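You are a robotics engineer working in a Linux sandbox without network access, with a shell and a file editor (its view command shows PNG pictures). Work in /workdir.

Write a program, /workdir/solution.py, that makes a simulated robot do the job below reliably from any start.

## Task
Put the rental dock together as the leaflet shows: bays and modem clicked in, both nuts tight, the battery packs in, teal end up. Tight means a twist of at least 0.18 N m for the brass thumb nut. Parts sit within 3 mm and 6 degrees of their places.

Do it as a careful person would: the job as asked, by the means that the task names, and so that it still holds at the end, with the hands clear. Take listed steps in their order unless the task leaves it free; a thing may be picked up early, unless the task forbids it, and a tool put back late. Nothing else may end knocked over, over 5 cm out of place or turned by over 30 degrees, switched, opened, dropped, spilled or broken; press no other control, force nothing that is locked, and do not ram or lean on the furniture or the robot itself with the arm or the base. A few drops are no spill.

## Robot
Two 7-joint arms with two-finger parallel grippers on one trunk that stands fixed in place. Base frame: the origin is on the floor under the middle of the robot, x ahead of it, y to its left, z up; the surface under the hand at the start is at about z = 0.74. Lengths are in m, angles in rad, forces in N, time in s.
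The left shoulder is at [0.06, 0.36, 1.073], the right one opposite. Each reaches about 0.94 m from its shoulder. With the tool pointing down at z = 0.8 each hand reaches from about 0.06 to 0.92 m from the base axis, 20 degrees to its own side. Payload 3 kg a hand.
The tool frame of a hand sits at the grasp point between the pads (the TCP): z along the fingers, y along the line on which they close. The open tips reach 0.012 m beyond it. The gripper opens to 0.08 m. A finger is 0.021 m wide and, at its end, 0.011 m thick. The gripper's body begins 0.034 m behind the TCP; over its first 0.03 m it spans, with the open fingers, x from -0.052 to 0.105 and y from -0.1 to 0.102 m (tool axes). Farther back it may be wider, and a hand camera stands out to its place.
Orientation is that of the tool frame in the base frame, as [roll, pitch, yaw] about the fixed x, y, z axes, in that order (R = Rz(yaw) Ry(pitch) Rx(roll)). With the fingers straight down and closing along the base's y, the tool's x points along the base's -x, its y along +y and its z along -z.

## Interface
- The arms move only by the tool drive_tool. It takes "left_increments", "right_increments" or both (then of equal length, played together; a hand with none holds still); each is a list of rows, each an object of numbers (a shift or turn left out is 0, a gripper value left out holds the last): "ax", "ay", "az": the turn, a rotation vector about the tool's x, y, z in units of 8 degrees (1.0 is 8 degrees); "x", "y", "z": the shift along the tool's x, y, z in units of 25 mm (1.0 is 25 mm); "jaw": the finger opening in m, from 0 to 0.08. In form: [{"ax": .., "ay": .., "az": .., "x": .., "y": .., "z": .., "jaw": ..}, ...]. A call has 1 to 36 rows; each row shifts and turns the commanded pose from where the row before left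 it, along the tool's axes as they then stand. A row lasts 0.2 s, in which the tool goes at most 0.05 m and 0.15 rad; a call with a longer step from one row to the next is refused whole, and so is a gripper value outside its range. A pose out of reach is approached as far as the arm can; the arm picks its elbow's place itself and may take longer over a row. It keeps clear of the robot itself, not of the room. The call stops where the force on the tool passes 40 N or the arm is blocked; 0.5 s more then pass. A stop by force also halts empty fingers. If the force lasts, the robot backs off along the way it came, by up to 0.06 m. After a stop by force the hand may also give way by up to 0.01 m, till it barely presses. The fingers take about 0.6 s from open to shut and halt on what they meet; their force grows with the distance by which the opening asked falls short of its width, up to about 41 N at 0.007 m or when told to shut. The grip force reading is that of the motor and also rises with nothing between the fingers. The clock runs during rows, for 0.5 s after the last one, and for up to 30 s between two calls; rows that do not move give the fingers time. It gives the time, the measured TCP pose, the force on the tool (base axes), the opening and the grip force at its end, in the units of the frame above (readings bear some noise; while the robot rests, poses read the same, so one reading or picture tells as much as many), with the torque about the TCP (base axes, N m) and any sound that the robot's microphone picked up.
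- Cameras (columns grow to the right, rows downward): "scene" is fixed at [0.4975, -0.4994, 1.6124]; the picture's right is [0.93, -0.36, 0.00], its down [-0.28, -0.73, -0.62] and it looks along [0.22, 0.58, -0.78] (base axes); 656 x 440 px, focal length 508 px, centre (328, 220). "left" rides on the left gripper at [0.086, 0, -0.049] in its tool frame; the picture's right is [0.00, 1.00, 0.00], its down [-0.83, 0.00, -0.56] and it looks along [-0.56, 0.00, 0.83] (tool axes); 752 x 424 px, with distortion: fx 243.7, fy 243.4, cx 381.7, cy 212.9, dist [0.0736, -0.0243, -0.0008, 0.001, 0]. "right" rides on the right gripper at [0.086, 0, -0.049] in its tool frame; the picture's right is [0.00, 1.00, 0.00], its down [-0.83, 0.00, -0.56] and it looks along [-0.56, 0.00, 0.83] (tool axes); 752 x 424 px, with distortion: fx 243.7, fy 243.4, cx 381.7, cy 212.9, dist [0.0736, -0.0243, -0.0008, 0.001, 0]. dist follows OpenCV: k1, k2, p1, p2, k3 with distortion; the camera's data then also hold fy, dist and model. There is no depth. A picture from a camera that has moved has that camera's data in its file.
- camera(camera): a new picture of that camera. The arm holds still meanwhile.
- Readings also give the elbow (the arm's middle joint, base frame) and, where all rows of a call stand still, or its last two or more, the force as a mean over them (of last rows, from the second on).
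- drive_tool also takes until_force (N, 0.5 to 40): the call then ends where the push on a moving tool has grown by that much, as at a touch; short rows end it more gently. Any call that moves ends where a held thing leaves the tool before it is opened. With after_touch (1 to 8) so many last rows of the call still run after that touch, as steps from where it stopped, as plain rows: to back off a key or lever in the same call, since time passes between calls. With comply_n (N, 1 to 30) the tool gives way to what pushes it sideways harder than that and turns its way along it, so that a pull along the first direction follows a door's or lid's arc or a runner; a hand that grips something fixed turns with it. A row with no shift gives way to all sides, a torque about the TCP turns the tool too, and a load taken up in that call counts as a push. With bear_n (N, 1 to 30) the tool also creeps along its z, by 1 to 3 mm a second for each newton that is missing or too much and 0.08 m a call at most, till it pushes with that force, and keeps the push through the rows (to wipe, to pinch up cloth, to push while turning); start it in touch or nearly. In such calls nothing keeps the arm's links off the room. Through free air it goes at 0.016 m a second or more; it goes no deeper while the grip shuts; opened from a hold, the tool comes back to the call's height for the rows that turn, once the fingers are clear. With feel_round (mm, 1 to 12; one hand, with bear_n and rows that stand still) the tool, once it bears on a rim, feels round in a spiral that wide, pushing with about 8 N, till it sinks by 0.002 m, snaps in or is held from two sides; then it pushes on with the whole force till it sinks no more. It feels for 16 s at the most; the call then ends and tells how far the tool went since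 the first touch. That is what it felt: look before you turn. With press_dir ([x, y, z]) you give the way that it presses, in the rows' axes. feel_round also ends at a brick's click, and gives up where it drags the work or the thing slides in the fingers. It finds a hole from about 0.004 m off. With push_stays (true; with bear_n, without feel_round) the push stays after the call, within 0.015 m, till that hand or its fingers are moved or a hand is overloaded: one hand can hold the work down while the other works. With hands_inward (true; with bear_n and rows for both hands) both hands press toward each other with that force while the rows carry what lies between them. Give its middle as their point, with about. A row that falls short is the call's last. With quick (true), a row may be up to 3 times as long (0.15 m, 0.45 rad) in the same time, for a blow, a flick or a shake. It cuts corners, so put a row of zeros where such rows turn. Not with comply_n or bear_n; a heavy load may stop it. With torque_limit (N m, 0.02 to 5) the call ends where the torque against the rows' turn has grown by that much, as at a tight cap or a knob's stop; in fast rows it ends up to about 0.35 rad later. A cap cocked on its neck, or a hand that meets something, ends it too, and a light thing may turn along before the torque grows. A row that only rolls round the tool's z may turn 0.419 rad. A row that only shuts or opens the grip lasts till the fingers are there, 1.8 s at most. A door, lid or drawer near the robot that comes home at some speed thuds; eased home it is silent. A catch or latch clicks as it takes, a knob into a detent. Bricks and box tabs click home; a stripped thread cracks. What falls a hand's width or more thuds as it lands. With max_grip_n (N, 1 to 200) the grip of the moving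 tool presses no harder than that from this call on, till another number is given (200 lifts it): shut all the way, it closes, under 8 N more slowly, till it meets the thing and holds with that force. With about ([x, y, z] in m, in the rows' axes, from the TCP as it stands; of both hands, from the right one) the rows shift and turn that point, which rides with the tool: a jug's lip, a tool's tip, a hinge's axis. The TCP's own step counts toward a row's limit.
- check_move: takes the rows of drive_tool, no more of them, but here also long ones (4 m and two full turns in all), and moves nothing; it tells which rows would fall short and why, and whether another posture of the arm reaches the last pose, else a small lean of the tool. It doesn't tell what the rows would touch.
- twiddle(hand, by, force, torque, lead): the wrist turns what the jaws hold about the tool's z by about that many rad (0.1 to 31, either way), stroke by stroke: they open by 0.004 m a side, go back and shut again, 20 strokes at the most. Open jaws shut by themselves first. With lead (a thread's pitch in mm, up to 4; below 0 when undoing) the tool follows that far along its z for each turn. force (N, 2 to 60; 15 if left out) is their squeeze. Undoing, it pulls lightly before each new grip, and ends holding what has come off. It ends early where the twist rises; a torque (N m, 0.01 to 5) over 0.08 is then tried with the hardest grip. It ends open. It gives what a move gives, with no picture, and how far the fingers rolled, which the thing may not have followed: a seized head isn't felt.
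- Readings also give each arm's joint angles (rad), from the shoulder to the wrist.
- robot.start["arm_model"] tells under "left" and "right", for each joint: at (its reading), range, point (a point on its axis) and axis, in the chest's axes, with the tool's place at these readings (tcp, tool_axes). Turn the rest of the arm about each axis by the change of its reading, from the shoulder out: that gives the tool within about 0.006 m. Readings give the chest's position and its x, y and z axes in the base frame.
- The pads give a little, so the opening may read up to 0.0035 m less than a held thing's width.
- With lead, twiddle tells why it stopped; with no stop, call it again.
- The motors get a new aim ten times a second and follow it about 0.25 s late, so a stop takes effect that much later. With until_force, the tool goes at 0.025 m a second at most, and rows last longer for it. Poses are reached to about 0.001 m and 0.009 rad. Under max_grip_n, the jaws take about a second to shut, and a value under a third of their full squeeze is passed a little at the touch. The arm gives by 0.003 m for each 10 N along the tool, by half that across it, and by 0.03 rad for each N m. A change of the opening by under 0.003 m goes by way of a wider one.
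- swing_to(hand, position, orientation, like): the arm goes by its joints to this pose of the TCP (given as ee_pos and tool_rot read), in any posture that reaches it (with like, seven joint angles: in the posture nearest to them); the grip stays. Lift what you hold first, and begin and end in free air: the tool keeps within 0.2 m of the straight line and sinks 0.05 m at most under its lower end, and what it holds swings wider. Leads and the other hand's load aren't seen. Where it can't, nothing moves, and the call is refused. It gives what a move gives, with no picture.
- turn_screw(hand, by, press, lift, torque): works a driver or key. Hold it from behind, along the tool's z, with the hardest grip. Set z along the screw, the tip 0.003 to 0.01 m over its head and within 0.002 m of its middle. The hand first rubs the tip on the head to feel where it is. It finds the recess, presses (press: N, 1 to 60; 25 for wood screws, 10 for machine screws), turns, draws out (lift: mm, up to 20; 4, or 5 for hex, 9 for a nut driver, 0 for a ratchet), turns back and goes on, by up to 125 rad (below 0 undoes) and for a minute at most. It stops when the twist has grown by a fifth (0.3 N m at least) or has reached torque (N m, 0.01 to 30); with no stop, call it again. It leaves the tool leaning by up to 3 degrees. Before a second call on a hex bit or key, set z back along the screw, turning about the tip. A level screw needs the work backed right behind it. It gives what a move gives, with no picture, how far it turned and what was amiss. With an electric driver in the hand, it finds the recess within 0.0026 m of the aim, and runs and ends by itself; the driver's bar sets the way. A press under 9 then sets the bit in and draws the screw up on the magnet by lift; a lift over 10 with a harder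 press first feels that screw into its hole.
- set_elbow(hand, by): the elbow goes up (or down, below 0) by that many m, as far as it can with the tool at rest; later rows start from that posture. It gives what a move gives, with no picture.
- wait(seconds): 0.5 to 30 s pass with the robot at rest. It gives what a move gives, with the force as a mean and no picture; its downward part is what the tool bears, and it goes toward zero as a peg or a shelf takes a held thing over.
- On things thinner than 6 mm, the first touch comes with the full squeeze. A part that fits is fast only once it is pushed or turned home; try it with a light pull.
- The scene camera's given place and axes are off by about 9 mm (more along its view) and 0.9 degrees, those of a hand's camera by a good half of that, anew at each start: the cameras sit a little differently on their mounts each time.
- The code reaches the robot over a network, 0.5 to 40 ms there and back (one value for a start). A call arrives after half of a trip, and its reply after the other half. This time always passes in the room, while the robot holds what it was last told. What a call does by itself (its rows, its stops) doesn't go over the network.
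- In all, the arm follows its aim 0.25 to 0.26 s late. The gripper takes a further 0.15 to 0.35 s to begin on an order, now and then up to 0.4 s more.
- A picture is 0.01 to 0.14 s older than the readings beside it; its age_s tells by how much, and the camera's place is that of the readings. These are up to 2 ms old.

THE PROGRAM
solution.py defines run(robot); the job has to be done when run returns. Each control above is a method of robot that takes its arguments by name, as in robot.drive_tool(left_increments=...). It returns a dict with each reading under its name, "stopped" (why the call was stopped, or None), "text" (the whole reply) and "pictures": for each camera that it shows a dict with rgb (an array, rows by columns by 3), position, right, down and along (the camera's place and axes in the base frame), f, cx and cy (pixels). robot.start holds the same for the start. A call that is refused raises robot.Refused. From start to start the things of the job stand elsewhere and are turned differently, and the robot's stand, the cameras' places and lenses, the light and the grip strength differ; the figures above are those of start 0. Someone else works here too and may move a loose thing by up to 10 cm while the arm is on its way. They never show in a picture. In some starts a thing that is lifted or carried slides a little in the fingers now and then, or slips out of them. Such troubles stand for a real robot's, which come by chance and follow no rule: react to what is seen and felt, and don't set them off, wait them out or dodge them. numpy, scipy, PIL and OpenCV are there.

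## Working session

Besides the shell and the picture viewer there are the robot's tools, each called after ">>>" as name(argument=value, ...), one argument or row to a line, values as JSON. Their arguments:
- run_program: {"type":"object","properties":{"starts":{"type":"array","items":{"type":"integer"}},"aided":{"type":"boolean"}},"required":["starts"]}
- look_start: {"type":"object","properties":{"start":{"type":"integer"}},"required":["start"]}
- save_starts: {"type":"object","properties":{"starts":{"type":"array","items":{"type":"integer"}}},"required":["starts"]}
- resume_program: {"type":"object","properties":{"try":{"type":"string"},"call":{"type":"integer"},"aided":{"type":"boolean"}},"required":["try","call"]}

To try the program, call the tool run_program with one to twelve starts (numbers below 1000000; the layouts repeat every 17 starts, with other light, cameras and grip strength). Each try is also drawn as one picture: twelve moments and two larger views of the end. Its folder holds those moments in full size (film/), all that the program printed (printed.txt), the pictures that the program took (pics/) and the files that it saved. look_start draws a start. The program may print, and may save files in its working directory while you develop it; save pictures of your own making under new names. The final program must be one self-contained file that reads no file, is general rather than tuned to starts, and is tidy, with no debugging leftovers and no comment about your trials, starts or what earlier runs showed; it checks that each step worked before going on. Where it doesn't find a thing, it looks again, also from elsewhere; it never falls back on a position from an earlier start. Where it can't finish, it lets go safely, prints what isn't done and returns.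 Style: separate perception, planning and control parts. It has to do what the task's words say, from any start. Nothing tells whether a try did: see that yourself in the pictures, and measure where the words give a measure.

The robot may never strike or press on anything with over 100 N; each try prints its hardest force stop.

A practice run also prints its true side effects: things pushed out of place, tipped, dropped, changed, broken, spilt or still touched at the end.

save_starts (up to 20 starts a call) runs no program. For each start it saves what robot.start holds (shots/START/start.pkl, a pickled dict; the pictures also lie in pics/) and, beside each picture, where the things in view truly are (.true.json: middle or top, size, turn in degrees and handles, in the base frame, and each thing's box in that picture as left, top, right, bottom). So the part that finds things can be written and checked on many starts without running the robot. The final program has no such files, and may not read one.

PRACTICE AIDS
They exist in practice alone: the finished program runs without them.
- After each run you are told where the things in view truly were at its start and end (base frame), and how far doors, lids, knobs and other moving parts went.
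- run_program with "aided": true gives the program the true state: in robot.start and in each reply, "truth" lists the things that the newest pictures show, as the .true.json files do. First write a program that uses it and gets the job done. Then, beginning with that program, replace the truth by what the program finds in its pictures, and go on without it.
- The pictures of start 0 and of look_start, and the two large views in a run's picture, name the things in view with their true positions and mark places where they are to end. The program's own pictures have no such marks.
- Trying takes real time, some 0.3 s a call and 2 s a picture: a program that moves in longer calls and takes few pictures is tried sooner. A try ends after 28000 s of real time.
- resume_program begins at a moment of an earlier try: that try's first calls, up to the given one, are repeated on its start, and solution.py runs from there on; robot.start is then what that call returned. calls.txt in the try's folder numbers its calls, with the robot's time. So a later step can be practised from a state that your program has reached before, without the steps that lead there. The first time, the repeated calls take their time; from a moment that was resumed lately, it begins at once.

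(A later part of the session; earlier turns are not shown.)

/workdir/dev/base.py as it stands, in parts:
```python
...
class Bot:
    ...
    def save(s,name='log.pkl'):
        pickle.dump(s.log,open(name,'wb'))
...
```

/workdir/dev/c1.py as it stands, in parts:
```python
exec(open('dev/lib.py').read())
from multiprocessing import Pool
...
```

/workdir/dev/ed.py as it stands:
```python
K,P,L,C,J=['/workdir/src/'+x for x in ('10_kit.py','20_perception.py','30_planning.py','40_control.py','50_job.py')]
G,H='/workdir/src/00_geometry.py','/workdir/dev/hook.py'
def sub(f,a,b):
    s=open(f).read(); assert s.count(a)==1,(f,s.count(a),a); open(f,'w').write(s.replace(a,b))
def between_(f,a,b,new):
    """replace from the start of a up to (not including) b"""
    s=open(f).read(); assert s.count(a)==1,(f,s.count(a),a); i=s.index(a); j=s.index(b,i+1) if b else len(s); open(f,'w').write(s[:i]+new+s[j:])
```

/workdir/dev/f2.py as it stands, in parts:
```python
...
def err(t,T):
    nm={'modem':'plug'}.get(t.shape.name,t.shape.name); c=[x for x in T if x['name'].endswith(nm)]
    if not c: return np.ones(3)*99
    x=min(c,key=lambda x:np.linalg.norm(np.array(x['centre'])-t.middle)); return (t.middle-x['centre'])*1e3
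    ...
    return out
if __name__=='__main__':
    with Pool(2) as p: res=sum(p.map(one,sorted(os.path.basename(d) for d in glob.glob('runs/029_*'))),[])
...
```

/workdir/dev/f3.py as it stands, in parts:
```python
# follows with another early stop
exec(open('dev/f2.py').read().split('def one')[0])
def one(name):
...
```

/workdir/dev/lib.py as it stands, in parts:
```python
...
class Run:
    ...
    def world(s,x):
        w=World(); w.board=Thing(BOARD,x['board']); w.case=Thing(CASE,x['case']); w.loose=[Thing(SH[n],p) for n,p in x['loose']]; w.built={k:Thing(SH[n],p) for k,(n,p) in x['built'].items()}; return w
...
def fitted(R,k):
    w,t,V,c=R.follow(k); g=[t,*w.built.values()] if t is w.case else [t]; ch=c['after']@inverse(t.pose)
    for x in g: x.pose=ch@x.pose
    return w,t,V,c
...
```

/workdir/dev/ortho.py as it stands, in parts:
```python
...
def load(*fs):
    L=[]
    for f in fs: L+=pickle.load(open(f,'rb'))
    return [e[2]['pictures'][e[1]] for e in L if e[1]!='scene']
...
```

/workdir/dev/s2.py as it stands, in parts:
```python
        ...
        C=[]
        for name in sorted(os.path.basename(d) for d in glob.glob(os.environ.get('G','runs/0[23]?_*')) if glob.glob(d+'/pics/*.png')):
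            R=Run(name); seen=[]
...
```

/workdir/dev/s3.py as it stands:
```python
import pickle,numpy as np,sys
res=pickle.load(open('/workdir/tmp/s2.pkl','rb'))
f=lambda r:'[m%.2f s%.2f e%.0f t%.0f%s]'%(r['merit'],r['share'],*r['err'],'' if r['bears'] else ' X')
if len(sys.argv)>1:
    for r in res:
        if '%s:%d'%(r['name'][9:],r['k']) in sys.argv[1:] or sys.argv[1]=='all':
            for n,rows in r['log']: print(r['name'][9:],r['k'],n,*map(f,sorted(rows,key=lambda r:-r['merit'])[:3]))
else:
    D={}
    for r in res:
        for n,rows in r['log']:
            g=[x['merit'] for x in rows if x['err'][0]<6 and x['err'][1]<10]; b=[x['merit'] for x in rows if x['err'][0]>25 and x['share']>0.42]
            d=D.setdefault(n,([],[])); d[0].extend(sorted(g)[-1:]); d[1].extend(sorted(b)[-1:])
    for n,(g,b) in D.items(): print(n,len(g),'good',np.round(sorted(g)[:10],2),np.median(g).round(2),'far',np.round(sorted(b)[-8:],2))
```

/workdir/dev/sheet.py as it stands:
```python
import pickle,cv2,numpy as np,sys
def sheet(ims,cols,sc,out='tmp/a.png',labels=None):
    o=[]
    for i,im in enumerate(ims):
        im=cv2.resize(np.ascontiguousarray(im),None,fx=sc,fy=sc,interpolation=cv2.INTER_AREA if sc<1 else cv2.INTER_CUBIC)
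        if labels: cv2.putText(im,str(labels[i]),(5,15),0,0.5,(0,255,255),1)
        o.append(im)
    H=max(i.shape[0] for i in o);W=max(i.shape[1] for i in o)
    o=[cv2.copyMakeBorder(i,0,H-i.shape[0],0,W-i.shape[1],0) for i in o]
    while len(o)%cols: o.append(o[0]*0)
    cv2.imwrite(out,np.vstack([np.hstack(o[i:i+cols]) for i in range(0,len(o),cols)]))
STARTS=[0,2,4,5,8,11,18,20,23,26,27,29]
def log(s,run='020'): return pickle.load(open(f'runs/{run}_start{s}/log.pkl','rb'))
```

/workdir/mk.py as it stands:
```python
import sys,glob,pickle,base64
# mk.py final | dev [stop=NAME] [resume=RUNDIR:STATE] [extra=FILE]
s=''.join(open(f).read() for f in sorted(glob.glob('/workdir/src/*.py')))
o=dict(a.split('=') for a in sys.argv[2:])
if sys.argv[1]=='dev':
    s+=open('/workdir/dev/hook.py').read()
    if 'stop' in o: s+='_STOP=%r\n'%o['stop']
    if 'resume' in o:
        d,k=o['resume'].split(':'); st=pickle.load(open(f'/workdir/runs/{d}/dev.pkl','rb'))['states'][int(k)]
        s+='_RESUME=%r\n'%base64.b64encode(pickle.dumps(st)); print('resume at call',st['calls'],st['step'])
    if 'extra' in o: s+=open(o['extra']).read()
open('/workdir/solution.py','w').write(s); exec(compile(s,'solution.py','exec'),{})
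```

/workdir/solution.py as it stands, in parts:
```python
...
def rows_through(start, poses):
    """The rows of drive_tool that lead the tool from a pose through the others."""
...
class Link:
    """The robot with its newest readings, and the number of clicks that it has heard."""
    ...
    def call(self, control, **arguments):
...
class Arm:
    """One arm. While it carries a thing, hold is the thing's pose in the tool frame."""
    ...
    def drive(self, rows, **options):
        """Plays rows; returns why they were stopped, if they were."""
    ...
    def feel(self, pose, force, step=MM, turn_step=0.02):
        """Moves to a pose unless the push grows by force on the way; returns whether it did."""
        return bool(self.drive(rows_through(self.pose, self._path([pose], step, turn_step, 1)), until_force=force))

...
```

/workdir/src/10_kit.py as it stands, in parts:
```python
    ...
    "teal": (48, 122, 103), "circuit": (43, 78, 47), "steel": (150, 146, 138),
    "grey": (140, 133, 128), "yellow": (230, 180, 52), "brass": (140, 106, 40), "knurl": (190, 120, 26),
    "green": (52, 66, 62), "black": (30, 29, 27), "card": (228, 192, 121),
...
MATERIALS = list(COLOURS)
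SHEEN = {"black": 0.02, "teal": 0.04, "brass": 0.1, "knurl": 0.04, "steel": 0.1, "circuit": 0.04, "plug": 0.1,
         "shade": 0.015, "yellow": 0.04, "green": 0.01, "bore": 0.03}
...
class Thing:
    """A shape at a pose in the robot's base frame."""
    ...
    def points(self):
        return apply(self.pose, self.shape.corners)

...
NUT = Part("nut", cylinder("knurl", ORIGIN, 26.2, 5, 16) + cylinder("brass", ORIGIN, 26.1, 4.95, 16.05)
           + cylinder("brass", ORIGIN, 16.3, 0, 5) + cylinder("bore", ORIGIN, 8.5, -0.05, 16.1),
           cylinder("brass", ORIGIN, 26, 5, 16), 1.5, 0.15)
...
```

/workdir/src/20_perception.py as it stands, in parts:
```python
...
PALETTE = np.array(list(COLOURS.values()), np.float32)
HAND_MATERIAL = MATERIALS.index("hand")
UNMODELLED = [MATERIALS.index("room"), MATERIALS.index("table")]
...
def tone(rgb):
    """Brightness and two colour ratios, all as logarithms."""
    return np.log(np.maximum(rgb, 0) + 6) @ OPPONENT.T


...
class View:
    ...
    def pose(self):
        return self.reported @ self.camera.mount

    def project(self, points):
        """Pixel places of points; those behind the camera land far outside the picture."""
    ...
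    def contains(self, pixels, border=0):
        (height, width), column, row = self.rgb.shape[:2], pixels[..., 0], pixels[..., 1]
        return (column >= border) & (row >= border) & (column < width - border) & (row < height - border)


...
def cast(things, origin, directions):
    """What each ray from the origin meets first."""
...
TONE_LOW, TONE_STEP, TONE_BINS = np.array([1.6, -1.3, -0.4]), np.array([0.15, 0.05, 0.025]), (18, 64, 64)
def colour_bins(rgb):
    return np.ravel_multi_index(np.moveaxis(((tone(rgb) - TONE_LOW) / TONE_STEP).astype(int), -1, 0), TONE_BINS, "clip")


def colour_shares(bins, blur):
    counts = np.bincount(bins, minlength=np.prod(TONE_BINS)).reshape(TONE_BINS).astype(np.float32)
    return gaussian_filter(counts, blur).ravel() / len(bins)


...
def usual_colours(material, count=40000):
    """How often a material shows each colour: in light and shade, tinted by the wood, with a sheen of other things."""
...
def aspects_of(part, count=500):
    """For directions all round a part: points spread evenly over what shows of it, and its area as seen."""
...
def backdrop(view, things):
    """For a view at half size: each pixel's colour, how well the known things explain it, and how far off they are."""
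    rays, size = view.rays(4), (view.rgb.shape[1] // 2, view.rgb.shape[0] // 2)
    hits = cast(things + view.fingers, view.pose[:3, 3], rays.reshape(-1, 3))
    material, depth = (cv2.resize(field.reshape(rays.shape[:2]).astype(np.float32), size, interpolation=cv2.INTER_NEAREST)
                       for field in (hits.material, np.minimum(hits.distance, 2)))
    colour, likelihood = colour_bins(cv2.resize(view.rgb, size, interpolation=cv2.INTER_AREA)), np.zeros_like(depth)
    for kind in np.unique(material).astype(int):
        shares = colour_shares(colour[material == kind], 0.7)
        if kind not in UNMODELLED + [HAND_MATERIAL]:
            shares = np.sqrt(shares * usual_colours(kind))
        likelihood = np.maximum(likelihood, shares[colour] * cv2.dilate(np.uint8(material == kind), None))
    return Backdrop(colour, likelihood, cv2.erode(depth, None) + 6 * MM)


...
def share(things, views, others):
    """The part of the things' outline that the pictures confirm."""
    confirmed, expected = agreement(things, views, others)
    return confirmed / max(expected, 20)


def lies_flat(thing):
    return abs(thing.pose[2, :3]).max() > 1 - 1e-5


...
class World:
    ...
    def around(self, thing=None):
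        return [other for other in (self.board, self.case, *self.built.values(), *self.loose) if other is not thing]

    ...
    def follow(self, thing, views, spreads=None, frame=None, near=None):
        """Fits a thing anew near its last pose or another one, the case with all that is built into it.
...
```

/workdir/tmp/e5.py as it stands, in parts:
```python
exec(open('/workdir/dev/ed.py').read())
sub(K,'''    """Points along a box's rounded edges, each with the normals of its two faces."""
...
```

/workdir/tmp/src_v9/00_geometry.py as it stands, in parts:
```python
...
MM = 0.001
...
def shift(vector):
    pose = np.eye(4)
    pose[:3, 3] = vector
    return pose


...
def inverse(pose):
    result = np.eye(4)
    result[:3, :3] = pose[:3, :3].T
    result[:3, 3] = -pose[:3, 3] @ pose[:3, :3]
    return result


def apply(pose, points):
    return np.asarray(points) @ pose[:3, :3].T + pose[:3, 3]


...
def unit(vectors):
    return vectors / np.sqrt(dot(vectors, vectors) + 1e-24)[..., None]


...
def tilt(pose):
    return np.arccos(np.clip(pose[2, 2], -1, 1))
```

View /workdir/tmp/a.png

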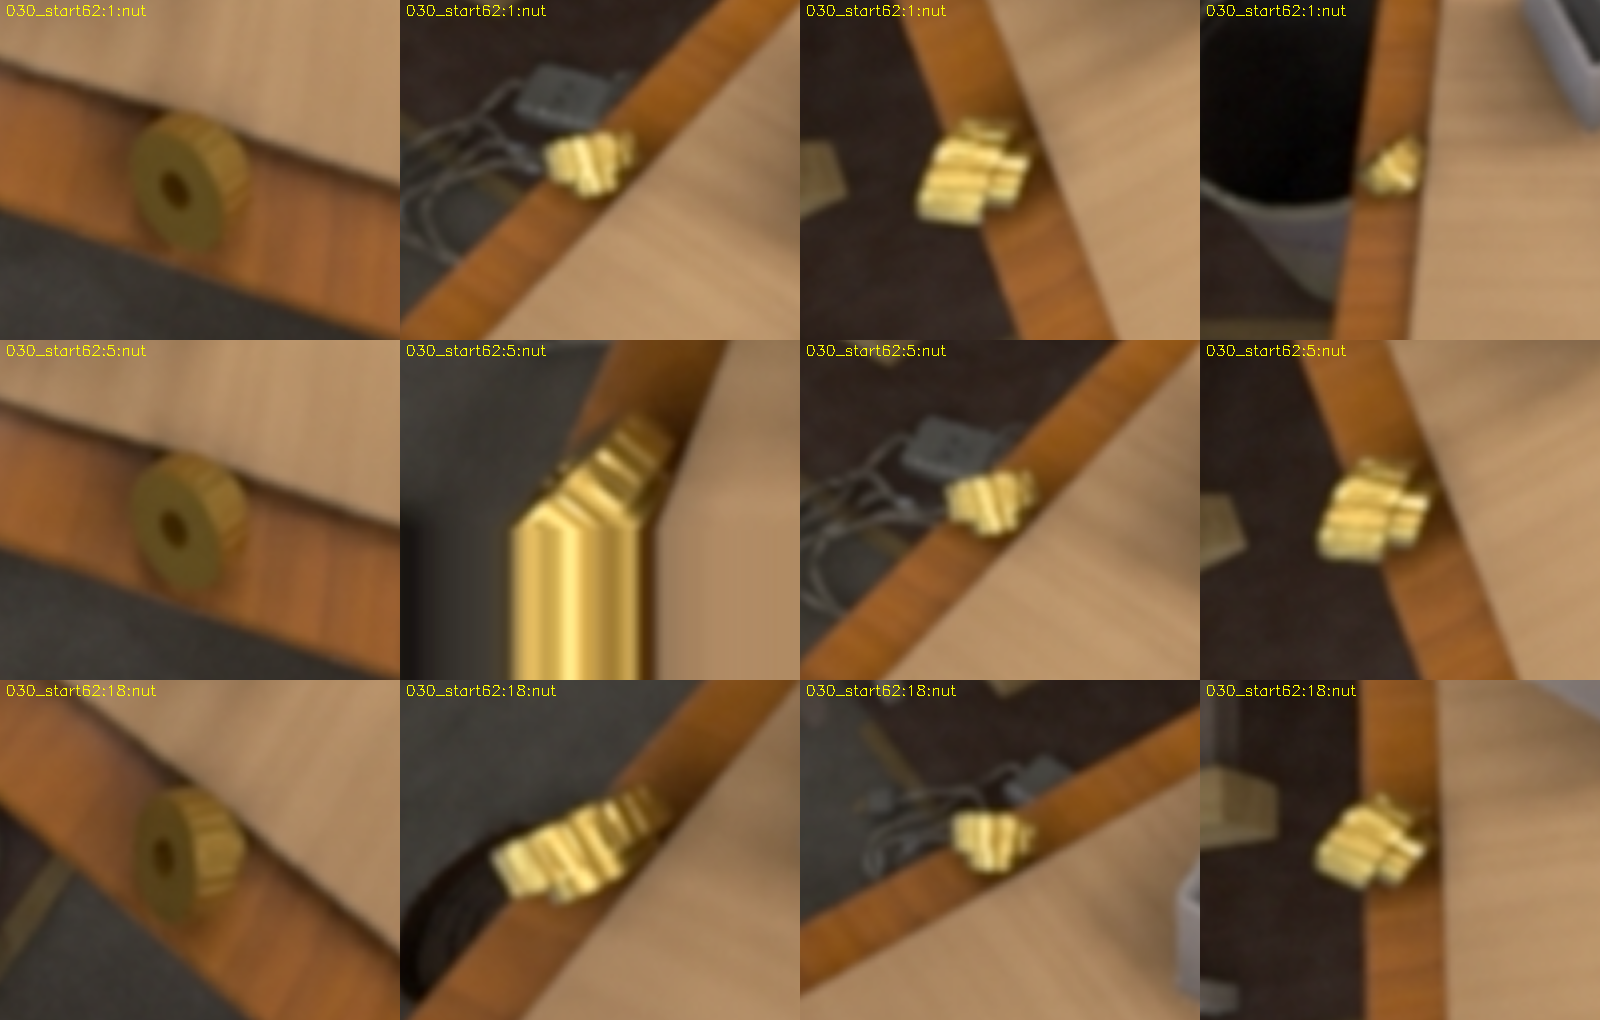

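```bash
cd /workdir && export OMP_NUM_THREADS=1 OPENBLAS_NUM_THREADS=1 && cat > dev/n1.py <<'E'
# nut follows under other knurl colours: share at the fit, error, and share at a false place
exec(open('dev/f2.py').read().split('def one')[0])
VAR=[(190,120,26),(170,118,34),(150,110,38),(160,124,44)]
def one(name):
    R=Run(name); out=[]
    for k,c in enumerate(R.d['follows']):
        if 'index' not in c: continue
        w=R.world(c['world'])
        if w.around()[c['index']].shape is not NUT: continue
        row=[]; w,t,V,c=R.follow(k); p0=t.pose; held=c['spread'] is not None and len(c['spread'])==2
        sp=c['spread'] and [s.copy() for s in c['spread']]; e0=err(t,V[-1].truth)
        if held:
            for s in sp: s[1]=0.5*MM
        for col in VAR:
            PALETTE[MATERIALS.index('knurl')]=col
            t.pose=p0; ok=w.follow(t,V,sp,c['frame']); r=[ok,share([t],V,w.around(t)),err(t,V[-1].truth)]
            if c['spread'] is None and lies_flat(t):
                t.pose=shift([0.03,0.025,0])@p0; r.append(w.follow(t,V))
            row.append(r)
        out.append((name,k,'held' if held else 'seated' if sp else 'flat' if lies_flat(Thing(NUT,p0)) else 'free',e0,row))
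    return out
if __name__=='__main__':
    with Pool(2) as p: res=sum(p.map(one,sorted(os.path.basename(d) for d in glob.glob('runs/0[23]?_*') if glob.glob(d+'/pics/*.png')),1),[])
    for part in sorted({x[2] for x in res}):
        r=[x for x in res if x[2]==part and np.linalg.norm(x[3])<12]
        if r: print(part,len(r),*['\n  ok %d share %.2f low %.2f err %.2f bad %d false %d'%(sum(x[4][i][0] for x in r),np.mean([x[4][i][1] for x in r]),np.percentile([x[4][i][1] for x in r],15),np.median([np.linalg.norm(x[4][i][2]) for x in r]),sum(np.linalg.norm(x[4][i][2])>3.5 for x in r),sum(x[4][i][3] for x in r if len(x[4][i])>3)) for i in range(len(VAR))])
E
time python dev/n1.py
```

```text
flat 51 
  ok 51 share 0.80 low 0.61 err 1.06 bad 2 false 0 
  ok 51 share 0.80 low 0.61 err 1.06 bad 2 false 0 
  ok 50 share 0.84 low 0.56 err 1.09 bad 2 false 0 
  ok 50 share 0.84 low 0.56 err 1.09 bad 2 false 0
free 35 
  ok 33 share 0.67 low 0.47 err 2.66 bad 9 false 0 
  ok 35 share 0.70 low 0.50 err 2.85 bad 11 false 0 
  ok 35 share 0.74 low 0.55 err 2.85 bad 11 false 0 
  ok 35 share 0.77 low 0.57 err 2.81 bad 10 false 0
held 80 
  ok 75 share 0.75 low 0.58 err 1.36 bad 6 false 0 
  ok 78 share 0.77 low 0.59 err 1.33 bad 9 false 0 
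  ok 80 share 0.85 low 0.67 err 1.31 bad 8 false 0 
  ok 80 share 0.86 low 0.76 err 1.31 bad 7 false 0
seated 18 
  ok 18 share 0.83 low 0.71 err 1.27 bad 1 false 0 
  ok 18 share 0.85 low 0.71 err 1.27 bad 1 false 0 
  ok 18 share 0.90 low 0.75 err 1.27 bad 2 false 0 
  ok 18 share 0.90 low 0.75 err 1.27 bad 2 false 0
real	3m14.232s
user	6m19.603s
sys	0m0.918s
```

```bash
cd /workdir && export OMP_NUM_THREADS=1 OPENBLAS_NUM_THREADS=1 && cat > tmp/t.py <<'E'
exec(open('dev/f2.py').read().split('def one')[0])
A=aspects_of(NUT)
def one(name):
    R=Run(name); out=[]
    for k,c in enumerate(R.d['follows']):
        if 'index' not in c or not c['ok']: continue
        w=R.world(c['world'])
        if w.around()[c['index']].shape is not NUT: continue
        w,t,V,c=fitted(R,k)
        if np.linalg.norm(err(t,V[-1].truth))>2.5: continue
        v=V[-1]; eye=v.pose[:3,3]; a=(A.direction@(apply(inverse(t.pose),eye)-NUT.middle)).argmax(); P=apply(t.pose,A.points[a]); h=cast([t]+w.around(t)+v.fingers,eye,unit(P-eye)); px=v.project(P)
        ok=(h.owner==0)&v.contains(px,2); px=np.round(px[ok]).astype(int); side=abs(h.normal[ok]@t.pose[:3,2])<0.5
        out.append(np.c_[v.rgb[px[:,1],px[:,0]],h.material[ok],side,np.full(len(px),np.degrees(tilt(t.pose)))])
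    return out
with Pool(2) as p: D=np.vstack(sum(p.map(one,sorted(os.path.basename(d) for d in glob.glob('runs/0[23]?_*') if glob.glob(d+'/pics/*.png')),1),[]))
np.save('tmp/nutpix.npy',D)
for m in ('brass','knurl','bore'):
  for up in (0,1):
    d=D[(D[:,3]==MATERIALS.index(m))&((D[:,5]<20)==up)]; T=tone(d[:,:3]); print(m,'upright' if up else 'tilted',len(d),'model',tone(PALETTE[MATERIALS.index(m)]))
    q=np.percentile(T[:,0],[0,10,30,50,70,90,100])
    for a,b in zip(q,q[1:]):
        s=(T[:,0]>=a)&(T[:,0]<=b); print('   ',np.median(d[s,:3],0).round(),np.median(T[s],0),T[s].std(0)[1:],'loglik %.1f'%np.log(usual_colours(MATERIALS.index(m))[colour_bins(d[s,:3])]).mean())
E
python tmp/t.py
```

```text
brass tilted 3311 model [3.38 0.82 0.25]
    [39. 26.  4.] [2.42 1.03 0.33] [0.25 0.11] loglik -12.1
    [77. 55. 15.] [2.88 0.99 0.32] [0.24 0.09] loglik -9.1
    [99. 70. 19.] [3.06 1.01 0.3 ] [0.29 0.08] loglik -9.4
    [104.  74.  30.] [3.14 0.81 0.23] [0.24 0.08] loglik -7.9
    [145. 110.  41.] [3.44 0.8  0.24] [0.22 0.07] loglik -7.9
    [198. 155.  76.] [3.69 0.63 0.21] [0.14 0.06] loglik -8.3
brass upright 34433 model [3.38 0.82 0.25]
    [57. 38.  8.] [2.66 1.05 0.29] [0.27 0.09] loglik -11.7
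    [77. 56. 19.] [2.93 0.86 0.26] [0.2  0.06] loglik -9.0
    [98. 72. 27.] [3.13 0.8  0.23] [0.13 0.05] loglik -7.4
    [121.  89.  36.] [3.29 0.78 0.22] [0.11 0.05] loglik -6.8
    [169. 130.  62.] [3.57 0.72 0.21] [0.16 0.06] loglik -7.0
    [257. 239. 164.] [4.04 0.28 0.13] [0.22 0.07] loglik -8.3
knurl tilted 3421 model [3.4  1.28 0.38]
    [62. 45. 12.] [2.78 0.89 0.23] [0.34 0.12] loglik -10.8
    [101.  72.  25.] [3.11 0.87 0.26] [0.22 0.08] loglik -8.9
    [118.  87.  32.] [3.25 0.84 0.25] [0.13 0.06] loglik -8.6
    [142. 107.  40.] [3.39 0.83 0.26] [0.12 0.06] loglik -8.9
    [175. 139.  60.] [3.59 0.72 0.23] [0.11 0.05] loglik -9.5
    [221. 185.  94.] [3.81 0.56 0.21] [0.1  0.04] loglik -10.1
knurl upright 24963 model [3.4  1.28 0.38]
    [31. 27.  6.] [2.43 0.77 0.3 ] [0.26 0.13] loglik -13.6
    [61. 42. 10.] [2.72 1.01 0.32] [0.32 0.09] loglik -11.1
    [80. 54. 14.] [2.88 1.04 0.3 ] [0.27 0.08] loglik -9.5
    [103.  65.  16.] [3.01 1.13 0.3 ] [0.25 0.09] loglik -8.3
    [113.  75.  24.] [3.13 0.98 0.27] [0.22 0.08] loglik -8.0
    [136.  98.  41.] [3.35 0.74 0.23] [0.19 0.07] loglik -8.5
bore tilted 343 model [2.98 0.89 0.22]
    [50. 26.  0.] [2.33 1.54 0.45] [0.08 0.06] loglik -9.1
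    [48. 30.  6.] [2.45 1.13 0.39] [0.73 0.07] loglik -11.9
    [65. 42.  9.] [2.72 1.13 0.31] [0.33 0.09] loglik -8.8
    [88. 58. 19.] [2.96 0.95 0.24] [0.27 0.08] loglik -7.8
    [129.  99.  56.] [3.44 0.67 0.16] [0.24 0.09] loglik -8.2
    [171. 155. 132.] [3.78 0.15 0.01] [0.22 0.09] loglik -7.8
bore upright 3986 model [2.98 0.89 0.22]
    [30. 17.  0.] [2.14 1.21 0.33] [0.15 0.07] loglik -10.0
    [38. 22.  1.] [2.28 1.3  0.39] [0.18 0.06] loglik -9.4
    [48. 29.  2.] [2.41 1.36 0.43] [0.27 0.09] loglik -9.2
    [59. 37.  5.] [2.56 1.27 0.39] [0.31 0.12] loglik -9.0
    [76. 53. 14.] [2.86 0.97 0.3 ] [0.32 0.14] loglik -7.9
    [129. 103.  66.] [3.45 0.49 0.13] [0.27 0.1 ] loglik -8.6
```

```bash
cd /workdir && export OMP_NUM_THREADS=1 OPENBLAS_NUM_THREADS=1 && cat > tmp/t.py <<'E'
exec(open('dev/lib.py').read())
D=np.load('tmp/nutpix.npy'); D=D[D[:,3]!=MATERIALS.index('bore')]; wt=np.where(D[:,5]<20,1,5.); B=colour_bins(D[:,:3])
def model(col,sh,sp,count=40000):
    random, light = np.random.default_rng(0), (PALETTE / 255) ** 2.2
    around = light[[MATERIALS.index(name) for name in ("wood", "teal", "steel", "steel")]]
    around /= around.mean(1, keepdims=True)
    shade = np.exp(random.normal(0.15, sp, (count, 1)) - random.exponential(0.9, (count, 1)))
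    tint = around[0] ** random.normal(0, 0.1, (count, 1))
    sheen = around[random.integers(4, size=count)] * (random.exponential(1, (count, 1)) ** 2 - 0.15)
    mixed = (np.array(col)/255)**2.2 * shade * tint + sheen * sh
    bins = colour_bins(255 * np.clip(mixed, 0, 1) ** (1 / 2.2))
    L=np.log(0.9 * colour_shares(bins, 1) + 0.1 * colour_shares(bins, (2, 4, 4)) + 0.003 / np.prod(TONE_BINS))[B]
    return round(np.average(L,weights=wt),2),round(np.average(L[D[:,0]>200]),2),round(np.average(L[D[:,0]<60]),2)
r=[(model(c,sh,sp),c,sh,sp) for c in [(140,106,40),(160,120,44),(160,116,36),(150,108,36),(170,125,50),(160,124,44),(150,112,44)] for sh in (0.01,0.02,0.05,0.1) for sp in (0.3,0.6,0.9)]
print(model((140,106,40),0.1,0.3),model((190,120,26),0.04,0.3)); print(*sorted(r)[::-1][:12],sep='\n'); print(*[x for x in sorted(r)[::-1] if x[3]==0.3][:4],sep='\n')
E
python tmp/t.py
```

```text
(np.float64(-8.73), np.float64(-8.43), np.float64(-11.67)) (np.float64(-9.34), np.float64(-9.21), np.float64(-12.61))
((np.float64(-7.89), np.float64(-8.89), np.float64(-10.56)), (150, 108, 36), 0.02, 0.6)
((np.float64(-7.89), np.float64(-9.27), np.float64(-10.68)), (150, 108, 36), 0.02, 0.3)
((np.float64(-7.9), np.float64(-9.53), np.float64(-10.22)), (150, 108, 36), 0.01, 0.6)
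((np.float64(-7.91), np.float64(-9.87), np.float64(-10.35)), (150, 108, 36), 0.01, 0.3)
((np.float64(-7.93), np.float64(-8.66), np.float64(-10.43)), (150, 108, 36), 0.02, 0.9)
((np.float64(-7.93), np.float64(-9.36), np.float64(-10.07)), (150, 108, 36), 0.01, 0.9)
((np.float64(-7.94), np.float64(-9.41), np.float64(-10.34)), (160, 116, 36), 0.01, 0.6)
((np.float64(-7.95), np.float64(-9.62), np.float64(-10.47)), (160, 116, 36), 0.01, 0.3)
((np.float64(-7.97), np.float64(-9.31), np.float64(-10.17)), (160, 116, 36), 0.01, 0.9)
((np.float64(-8.0), np.float64(-8.72), np.float64(-10.73)), (160, 116, 36), 0.02, 0.6)
((np.float64(-8.01), np.float64(-9.0), np.float64(-10.86)), (160, 116, 36), 0.02, 0.3)
((np.float64(-8.04), np.float64(-8.56), np.float64(-10.58)), (160, 116, 36), 0.02, 0.9)
((np.float64(-7.89), np.float64(-9.27), np.float64(-10.68)), (150, 108, 36), 0.02, 0.3)
((np.float64(-7.91), np.float64(-9.87), np.float64(-10.35)), (150, 108, 36), 0.01, 0.3)
((np.float64(-7.95), np.float64(-9.62), np.float64(-10.47)), (160, 116, 36), 0.01, 0.3)
((np.float64(-8.01), np.float64(-9.0), np.float64(-10.86)), (160, 116, 36), 0.02, 0.3)
```

```bash
cd /workdir && export OMP_NUM_THREADS=1 OPENBLAS_NUM_THREADS=1 && python - <<'E'
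exec(open('dev/ed.py').read())
sub(K,'"brass": (140, 106, 40), "knurl": (190, 120, 26),','"brass": (148, 109, 38), "knurl": (157, 118, 41),')
sub(K,'"brass": 0.1, "knurl": 0.04,','"brass": 0.03, "knurl": 0.025,')
sub(P,'if kind not in UNMODELLED + [HAND_MATERIAL]:','if MATERIALS[kind] not in ("room", "hand"):')
E
python dev/s2.py 030_start62:1 030_start62:3 030_start62:5 030_start62:18 030_start62:22 58:75 && python dev/s3.py all | grep nut | tail -12
```

```text
6
62 1 15v 64s  ['cover e1 t0 s0.86', 'bay e1 t0 s0.85', 'bay e1 t0 s0.88', 'bay e1 t0 s0.87', 'modem e1 t0 s0.82', 'nut e1 t0 s0.83', 'nut e2 t3 s0.63'] left []
62 3 7v 10s  ['nut e2 t2 s0.66'] left []
62 5 13v 9s  ['nut e2 t1 s0.68'] left []
62 18 13v 9s  ['nut e2 t2 s0.64'] left []
62 22 13v 7s  ['nut e1 t5 s0.76'] left []
58 75 3v 4s  ['nut e1 t0 s0.89'] left []
mean time 16.93098183472951
62 1 nut [m1.00 s0.85 e1 t0] [m0.99 s0.83 e1 t0] [m0.99 s0.84 e1 t0]
62 1 nut [m1.00 s0.84 e1 t0] [m0.99 s0.83 e1 t0] [m0.99 s0.84 e1 t0]
62 1 nut [m0.65 s0.59 e2 t3] [m0.56 s0.55 e6 t66] [m0.56 s0.54 e4 t61]
62 3 nut [m0.64 s0.66 e2 t2] [m0.62 s0.64 e2 t3] [m0.52 s0.55 e6 t66]
62 5 nut [m0.65 s0.68 e2 t1] [m0.65 s0.69 e2 t3] [m0.64 s0.66 e1 t5]
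62 18 nut [m0.68 s0.64 e2 t2] [m0.64 s0.58 e2 t5] [m0.57 s0.52 e5 t85]
62 22 nut [m0.68 s0.76 e1 t5] [m0.68 s0.63 e4 t82] [m0.59 s0.60 e4 t54]
58 75 nut [m1.06 s0.89 e1 t0] [m1.02 s0.87 e1 t2] [m0.91 s0.71 e3 t11]
```

```bash
cd /workdir && export OMP_NUM_THREADS=1 OPENBLAS_NUM_THREADS=1 && (nohup python dev/s2.py > tmp/s2.txt 2>&1 &) ; grep -n "stock#" runs/030_start67/dev.txt | head -4; grep -n "stock#" runs/030_start64/dev.txt | sed -n 4,5p; python dev/brief.py 030_start65 705 880 | cut -c1-150; python dev/brief.py 030_start62 500 625 | cut -c1-150
```

```text
4:  87    91 stock#1 15 views 141s missing []
77: 227   320 stock#33 3 views 5s missing []
84: 240   340 stock#35 3 views 4s missing []
91: 255   361 stock#37 3 views 4s missing []
103: 301   428 stock#42 3 views 4s missing []
110: 315   450 stock#44 3 views 4s missing []
705 1033 plan left sign RELAY to (0.725 0.219 0.750) t90 from (0.675 -0.118 0.811) t103 w56 o64 lean 0.2/0.0 yaw -1.2/-3.1 cost 2.00 14s
710 1041 follow#110 sign ok 0.87/171 d (-0.3 0.6 -0.3) (0.1 -0.2 -0.4) err(-0.4 -0.3 -0.1) y-23 tilt102.4/103
713 1045 follow#111 sign ok 0.86/345 d (-0.0 0.2 0.0) (-0.0 -0.3 -0.4) err(-0.5 -0.1 -0.1) y-22 tilt102.2/103
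717 1047 drive l until=4 (0.6608 -0.0835 0.8304) F (-0.1 0.5 -0.2) T0.02 w 0.0638
719 1053 took 0.0549 36.2
722 1056 follow#112 sign held ok 0.88/120 d (-0.2 0.3 0.8) (-0.0 1.5 -0.0) err(-1.1 0.5 1.4) y-21 tilt103.4/103
726 1065 follow#113 sign held ok 1.00/109 d (-0.1 -0.7 -0.2) (-0.0 0.0 -0.0) err(1.5 -0.2 0.9) y44 tilt90.2/90
730 1068 follow#114 sign held ok 0.96/82 d (-0.0 -0.3 0.1) (-0.0 0.1 -0.0) err(1.3 -0.9 0.3) y28 tilt89.9/89
735 1071 drive l until=4 (0.7098 0.2203 0.7605) F (0.7 -0.9 0.6) T-0.02 w 0.0549 row 7: touch
738 1077 == sign state 24 real 1903
739 1077 plan left sign direct from (0.670 0.219 0.750) t90 w56 o64 lean 0.8/0.8 yaw -3.1/0.0 cost 1.50 3s
744 1084 follow#115 sign ok 1.00/100 d (-1.4 0.2 -0.0) (-0.2 0.0 0.0) err(0.5 -0.4 1.2) y-6 tilt90.0/90
750 1091 follow#116 sign ok 1.00/196 d (-0.0 -0.1 -0.0) (0.1 0.0 0.0) err(0.5 -0.5 1.2) y-6 tilt90.0/90
755 1094 drive l until=4 (0.6233 0.2179 0.8017) F (-0.4 -0.5 -0.9) T0.01 w 0.0637
756 1095 drive l until=2.5 (0.6220 0.2174 0.7939) F (-0.8 0.6 -0.5) T-0.02 w 0.0637
757 1103 drive l until=2.5 (0.6203 0.2162 0.7892) F (0.3 -0.2 -0.6) T0.02 w 0.0637
758 1110 drive l until=2.5 (0.6196 0.2163 0.7870) F (0.7 -0.1 -0.2) T-0.03 w 0.0637
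760 1114 TROUBLE in take the fingers did not close well on the sign
762 1120 hunt (0.668 0.219 0.750)
777 1140 follow#117 case ok 0.69/1838 d (0.3 0.3 0.0) (-0.0 0.0 -0.0) err(0.5 -1.2 0.1) y-0 tilt0.0/0
777 1140 stock#118 3 views 5s missing []
777 1140 case (0.648 -0.039 0.783) 0.91 err(0.5 -1.2 0.1) y-0 tilt0.0/0
777 1140 sign (0.669 0.219 0.750) 0.97 err(0.7 -0.9 1.2) y48 tilt90.0/90
777 1140 == sign state 25 real 1977
778 1140 plan left sign direct from (0.669 0.219 0.750) t90 w56 o64 lean 0.8/0.8 yaw -3.1/0.0 cost 1.90 8s
783 1154 follow#119 sign ok 1.00/100 d (-0.5 0.0 -0.0) (0.1 0.0 0.0) err(0.2 -0.9 1.2) y6 tilt90.0/90
789 1160 follow#120 sign ok 1.00/196 d (0.1 0.2 -0.0) (-0.1 0.0 0.0) err(0.3 -0.7 1.2) y-2 tilt90.0/90
794 1164 drive l until=4 (0.6433 0.2171 0.7843) F (0.2 1.4 0.4) T0.00 w 0.0639
795 1167 drive l until=2.5 (0.6441 0.2165 0.7832) F (-0.7 -0.1 0.8) T-0.01 w 0.0639
796 1169 drive l until=2.5 (0.6440 0.2162 0.7822) F (-0.4 -0.1 0.3) T-0.03 w 0.0639
798 1174 TROUBLE in take the fingers did not close well on the sign
800 1178 hunt (0.668 0.219 0.750)
815 1200 follow#121 case ok 0.69/1866 d (-0.2 -0.0 0.0) (0.0 -0.0 0.0) err(0.3 -1.2 0.1) y-0 tilt0.0/0
815 1200 stock#122 3 views 5s missing []
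815 1200 case (0.648 -0.039 0.783) 0.92 err(0.3 -1.2 0.1) y-0 tilt0.0/0
815 1200 sign (0.668 0.219 0.750) 0.97 err(0.5 -0.9 1.2) y-68 tilt90.0/90
815 1200 == sign state 26 real 2051
816 1200 plan left sign direct from (0.668 0.219 0.750) t90 w56 o64 lean 0.8/0.8 yaw -3.1/0.0 cost 2.30 8s
821 1213 follow#123 sign ok 1.00/100 d (-0.3 0.4 -0.0) (-0.0 -0.0 0.0) err(0.2 -0.6 1.2) y13 tilt90.0/90
828 1220 follow#124 sign ok 1.00/172 d (0.2 0.2 -0.0) (0.2 -0.0 -0.0) err(0.4 -0.4 1.2) y5 tilt90.0/90
832 1223 drive l until=4 (0.6737 0.2196 0.7685) F (1.0 0.4 0.3) T-0.01 w 0.0639
833 1225 drive l until=2.5 (0.6722 0.2192 0.7664) F (0.0 -0.1 -0.5) T0.03 w 0.0639
835 1231 TROUBLE in take the fingers did not close well on the sign
837 1236 hunt (0.668 0.220 0.750)
850 1255 follow#125 case ok 0.68/1869 d (-0.4 -0.2 0.0) (-0.0 0.0 -0.1) err(-0.0 -1.4 0.1) y-1 tilt0.0/0
850 1255 stock#126 3 views 8s missing []
850 1255 case (0.648 -0.039 0.783) 0.92 err(-0.0 -1.4 0.1) y-1 tilt0.0/0
850 1255 sign (0.668 0.222 0.750) 0.94 err(-0.3 -0.9 1.2) y37 tilt90.0/90
850 1255 == sign state 27 real 2133
851 1255 plan left sign RELAY to (0.730 0.184 0.750) t90 from (0.668 0.222 0.750) t90 w56 o64 lean 0.0/0.0 yaw 0.0/-1.6 cost 1.00 10s
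856 1272 follow#127 sign ok 1.00/116 d (-0.2 -0.0 -0.0) (-0.1 0.0 -0.0) err(-0.5 -0.9 1.2) y33 tilt90.0/90
860 1277 follow#128 sign ok 0.96/213 d (-0.3 0.0 -0.0) (-0.0 0.0 -0.0) err(-0.7 -0.9 1.2) y14 tilt90.0/90
862 1278 drive l until=4 (0.6222 0.2214 0.7662) F (-0.9 -0.7 0.4) T0.02 w 0.0637
863 1281 drive l until=2.5 (0.6220 0.2212 0.7604) F (1.0 0.2 0.5) T0.03 w 0.0637 row 14: touch
866 1287 took 0.0546 36.4
869 1291 follow#129 sign held ok 0.83/94 d (0.4 -0.7 0.6) (0.0 3.3 0.0) err(-0.6 -1.1 0.9) y0 tilt93.3/90
873 1299 follow#130 sign held ok 0.87/94 d (0.7 0.1 0.4) (-0.0 -0.3 0.0) err(-0.0 -0.1 1.7) y16 tilt89.7/87
876 1301 follow#131 sign held ok 0.87/94 d (-0.1 0.0 -0.2) (-0.0 0.1 0.0) err(-0.4 -0.2 1.4) y-6 tilt90.3/87
879 1302 drive l until=4 (0.7308 0.2842 0.7614) F (0.7 1.1 2.0) T0.01 w 0.0546
File "solution.py", line 2033, in run
try: _run(_Robot(robot))
~~~~^^^^^^^^^^^^^^^
File "solution.py", line 1934, in run
stage()
~~~~~^^
File "solution.py", line 1918, in work
self.carry_out(step)
~~~~~~~~~~~~~~^^^^^^
File "solution.py", line 2065, in _c
try: _co(j,step)
~~~^^^^^^^^
File "solution.py", line 1889, in carry_out
self.hunt()
~~~~~~~~~^^
File "solution.py", line 1973, in f
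c=before(self,*a,**k) if before else None
~~~~~~^^^^^^^^^^^^^
File "solution.py", line 2015, in _hb
if j.hunts>=_MOST: raise RuntimeError('too many hunts')
^^^^^^^^^^^^^^^^^^^^^^^^^^^^^^^^^^^^
RuntimeError: too many hunts

501 706 follow#53 case ok 0.80/3586 d (0.4 -0.4 0.0) (0.0 -0.0 -0.0) err(0.9 0.4 0.2) y-0 tilt0.0/0
501 706 stock#54 3 views 5s missing []
501 706 case (0.651 -0.040 0.783) 0.77 err(0.9 0.4 0.2) y-0 tilt0.0/0
501 706 modem (0.629 0.107 0.756) 0.70 err(0.7 0.6 0.6) y-50 tilt90.0/90
501 706 == modem state 9 real 1155
502 706 plan left modem RELAY to (0.666 0.221 0.756) t90 from (0.629 0.107 0.756) t90 w31 o39 lean 0.2/0.2 yaw -1.7/-1.6 cost 1.15 20s
507 726 follow#55 modem ok 0.92/115 d (-0.3 0.3 -0.0) (0.4 -0.0 0.0) err(0.4 0.8 0.6) y-77 tilt90.0/90
514 733 follow#56 modem ok 0.87/230 d (0.1 0.2 -0.0) (0.3 0.0 -0.0) err(0.5 1.0 0.6) y63 tilt90.0/90
516 734 drive l until=4 (0.6284 0.1089 0.7651) F (0.3 0.3 -0.5) T-0.03 w 0.0389
518 739 took 0.0299 42.3
521 742 follow#57 modem held ok 0.91/78 d (0.4 -0.1 0.3) (0.0 0.0 -0.1) err(0.8 1.2 0.9) y68 tilt89.9/90
522 744 TROUBLE in lower the modem slipped out of the fingers
524 748 hunt (0.650 0.221 0.821) (0.650 0.221 0.821)
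537 765 follow#58 case ok 0.77/2006 d (-0.0 -0.0 -0.0) (-0.0 0.0 0.0) err(0.9 0.4 0.2) y-0 tilt0.0/0
537 765 stock#59 3 views 4s missing []
537 765 case (0.651 -0.040 0.783) 0.74 err(0.9 0.4 0.2) y-0 tilt0.0/0
537 765 modem (0.646 0.190 0.756) 0.83 err(0.4 0.8 0.6) y62 tilt90.0/90
537 765 == modem state 10 real 1244
538 765 plan left modem RELAY to (0.590 0.141 0.749) t0 from (0.646 0.190 0.756) t90 w30 o38 lean 0.8/0.8 yaw -3.2/0.0 cost 0.50 20s
543 786 follow#60 modem ok 0.98/110 d (-0.1 -0.2 -0.0) (-0.4 -0.0 -0.0) err(0.4 0.5 0.6) y76 tilt90.0/90
549 792 follow#61 modem ok 0.49/220 d (-0.0 -0.0 -0.0) (0.0 -0.0 -0.0) err(-5.6 56.5 0.6) y-88 tilt90.0/90
554 796 drive l until=4 (0.6371 0.1892 0.7817) F (-0.6 0.2 0.0) T0.02 w 0.0379
556 801 TROUBLE in take the fingers did not close well on the modem
558 806 hunt (0.646 0.190 0.756)
572 825 follow#62 case ok 0.74/2458 d (-0.1 0.3 -0.0) (-0.0 0.0 0.0) err(0.8 0.7 0.2) y-0 tilt0.0/0
572 825 stock#63 3 views 4s missing []
572 825 case (0.651 -0.039 0.783) 0.73 err(0.8 0.7 0.2) y-0 tilt0.0/0
572 825 modem (0.652 0.133 0.756) 0.71 err(0.4 0.5 0.6) y2 tilt90.0/90
572 825 == modem state 11 real 1329
573 825 plan left modem RELAY to (0.666 0.221 0.756) t90 from (0.652 0.133 0.756) t90 w31 o39 lean 0.0/0.0 yaw -1.6/-1.6 cost 1.00 21s
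578 842 follow#64 modem ok 0.97/127 d (0.2 0.2 -0.0) (0.2 0.0 -0.0) err(0.6 0.7 0.6) y-34 tilt90.0/90
581 846 follow#65 modem ok 0.93/242 d (-0.0 0.0 -0.0) (-0.2 -0.0 -0.0) err(0.6 0.7 0.6) y45 tilt90.0/90
583 847 drive l until=4 (0.6529 0.1342 0.7653) F (0.1 -0.8 -0.1) T-0.01 w 0.0392
584 849 drive l until=2.5 (0.6524 0.1332 0.7600) F (0.1 -0.2 1.5) T0.00 w 0.0392
586 854 took 0.03 42.0
589 858 follow#66 modem held ok 0.81/77 d (0.5 -0.1 0.7) (-0.0 -0.0 -0.0) err(1.1 1.5 1.4) y81 tilt90.0/90
593 864 follow#67 modem held ok 0.78/77 d (0.4 -0.8 -0.6) (-0.1 0.1 0.2) err(1.1 0.8 0.8) y52 tilt89.7/90
596 867 follow#68 modem held ok 0.83/76 d (-0.1 -0.1 -0.2) (0.0 0.0 -0.0) err(0.6 0.6 0.6) y-10 tilt90.2/90
601 870 drive l until=4 (0.6496 0.2213 0.7604) F (1.5 0.8 -0.4) T0.04 w 0.03 row 7: touch
604 876 == modem state 12 real 1410
605 876 plan left modem RELAY to (0.590 0.141 0.749) t0 from (0.650 0.221 0.756) t90 w30 o38 lean 0.8/0.8 yaw -3.1/0.0 cost 0.50 13s
610 890 follow#69 modem ok 1.00/110 d (-0.0 0.3 -0.0) (-0.3 0.0 -0.0) err(0.4 1.0 0.6) y1 tilt90.0/90
610 890 follow#70 nut ok 0.47/138 d (2.1 -3.3 7.4) (3.9 9.7 -0.0) err(0.3 1.6 2.1) y0 tilt144.3/54
616 897 follow#71 modem ok 0.97/220 d (-0.0 -0.0 -0.0) (-0.4 0.0 0.0) err(0.4 1.0 0.6) y1 tilt90.0/90
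621 900 drive l until=4 (0.6422 0.2196 0.7829) F (-0.3 0.6 -0.3) T-0.01 w 0.0381
623 906 TROUBLE in take the fingers did not close well on the modem
625 911 hunt (0.650 0.221 0.756)
```

```bash
cd /workdir && ls runs/030_start65 && grep -n "" runs/030_start65/calls.txt | sed -n 735,762p | cut -c1-260; grep -h -o '"\?[a-z ]*\(short\|blocked\|limit\)[^"]*' runs/02*/dev.txt | sed 's/[0-9.]\+/N/g' | sort | uniq -c | sort -rn | head
```

```text
calls.txt
dev.pkl
dev.txt
film
film.png
pics
printed.txt
solution.py
735:735 1072.8 s drive_tool
736:736 1074.1 s drive_tool
737:737 1075.3 s drive_tool
738:738 1076.9 s drive_tool
739:739 1078.4 s check_move
740:740 1079.6 s drive_tool
741:741 1082.4 s drive_tool
742:742 1083.1 s drive_tool
743:743 1084.2 s wait
744:744 1084.2 s camera
745:745 1086.0 s drive_tool
746:746 1087.0 s drive_tool
747:747 1088.3 s drive_tool
748:748 1089.9 s drive_tool
749:749 1090.9 s wait
750:750 1090.9 s camera
751:751 1091.7 s drive_tool
752:752 1092.5 s drive_tool
753:753 1093.2 s drive_tool
754:754 1093.9 s drive_tool
755:755 1094.9 s drive_tool
756:756 1102.6 s drive_tool
757:757 1110.3 s drive_tool
758:758 1112.0 s drive_tool
759:759 1113.4 s drive_tool
760:760 1114.4 s wait
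761:761 1115.9 s drive_tool
762:762 1119.5 s drive_tool
     34  the force on the tool passed its limit at N N (the readings are from after the stop); the commanded pose is now the measured one)
     34  the force on the tool passed its limit at N N (the readings are from after the stop)
      5  check left hand would fall short: row N, N, N, N (row N: joint N at its end (N is at the shoulder); short by N m and N rad; another posture of the arm reaches the last pose)
      2  check left hand would fall short: row N, N (row N: joint N at its end (N is at the shoulder); short by N m and N rad; another posture of the arm reaches the last pose)
      1  check left hand would fall short: row N, N, N, N, N (row N: joint N at its end (N is at the shoulder); short by N m and N rad; another posture of the arm reaches the last pose)
      1  check left hand would fall short: row N, N, N, N (row N: joint N, N at its end (N is at the shoulder); short by N m and N rad; another posture of the arm reaches the last pose)
      1  check left hand would fall short: row N, N, N (row N: joint N, N at its end (N is at the shoulder); short by N m and N rad; another posture of the arm reaches the last pose)
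      1  check left hand would fall short: row N, N, N (row N: joint N at its end (N is at the shoulder); short by N m and N rad; another posture of the arm reaches the last pose)
```

```bash
cd /workdir && cat > tmp/probe.py <<'E'

def run(robot):
    link=Link(robot); a=Arm(link,'left')
    def show(tag):
        r=link.readings; print(tag,r['left_ee_pos'],r['left_tool_rot'],'q',r['left_joint angles'],'elbow',r['left_elbow'],'F',r['left_wrist_force'],[l for l in r['text'].split('\n') if not l.startswith(('left_','right_','chest','clock'))])
    link.call('wait',seconds=0.5); show('start'); p=a.pose
    goal=p.copy(); goal[2,3]-=0.025
    print(robot.check_move(left_increments=rows_through(p,[goal]))['text'])
    a.feel(goal,4,2.5*MM); show('feel'); print('miss',(a.pose-goal)[:3,3])
    a.drive(rows_through(a.pose,[goal])); show('plain'); print('miss',(a.pose-goal)[:3,3])
    try: link.call('set_elbow',hand='left',by=0.1); show('elbow up')
    except Trouble as e: print(e)
    a.feel(goal,4,2.5*MM); show('feel'); print('miss',(a.pose-goal)[:3,3])
E
python mk.py final && cat tmp/probe.py >> solution.py; python - <<'E'
import pickle
r=pickle.load(open('/workdir/shots/0/start.pkl','rb'))
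for j in r['arm_model']['left']['joints'] if 'joints' in r['arm_model']['left'] else r['arm_model']['left'].items(): print(j)
print({k:v for k,v in r['arm_model']['left'].items() if k!='joints'})
E
```

```text
('at', [0.04817, -0.1103, 0.05829, 2.31884, 0.00803, 0.93288, 0.1014])
('range', [[-2.86234, 2.86234], [-1.72788, 1.72788], [-2.86234, 2.86234], [0.10472, 3.03687], [-2.86234, 2.86234], [-0.57596, 3.12414], [-3.64774, 2.07694]])
('point', [[0.06, 0.36, 0.0], [0.06, 0.36, 0.0], [0.0253, 0.3617, 0.3141], [0.1068, 0.3529, 0.3231], [0.4625, 0.3161, 0.1608], [0.4625, 0.3161, 0.1608], [0.5501, 0.3072, 0.0538]])
('axis', [[0.0, 0.0, -1.0], [0.0482, 0.9988, 0.0], [0.1099, -0.0053, -0.9939], [0.106, 0.9943, 0.0064], [-0.7993, 0.0814, 0.5955], [0.1013, 0.9949, 0.0], [0.0, 0.0, 1.0]])
('slides', [False, False, False, False, False, False, False])
('tcp', [0.5501, 0.3072, -0.0462])
('tool_axes', [[-1.0, 0.0, 0.0], [0.0, 1.0, 0.0], [0.0, 0.0, -1.0]])
{'at': [0.04817, -0.1103, 0.05829, 2.31884, 0.00803, 0.93288, 0.1014], 'range': [[-2.86234, 2.86234], [-1.72788, 1.72788], [-2.86234, 2.86234], [0.10472, 3.03687], [-2.86234, 2.86234], [-0.57596, 3.12414], [-3.64774, 2.07694]], 'point': [[0.06, 0.36, 0.0], [0.06, 0.36, 0.0], [0.0253, 0.3617, 0.3141], [0.1068, 0.3529, 0.3231], [0.4625, 0.3161, 0.1608], [0.4625, 0.3161, 0.1608], [0.5501, 0.3072, 0.0538]], 'axis': [[0.0, 0.0, -1.0], [0.0482, 0.9988, 0.0], [0.1099, -0.0053, -0.9939], [0.106, 0.9943, 0.0064], [-0.7993, 0.0814, 0.5955], [0.1013, 0.9949, 0.0], [0.0, 0.0, 1.0]], 'slides': [False, False, False, False, False, False, False], 'tcp': [0.5501, 0.3072, -0.0462], 'tool_axes': [[-1.0, 0.0, 0.0], [0.0, 1.0, 0.0], [0.0, 0.0, -1.0]]}
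```

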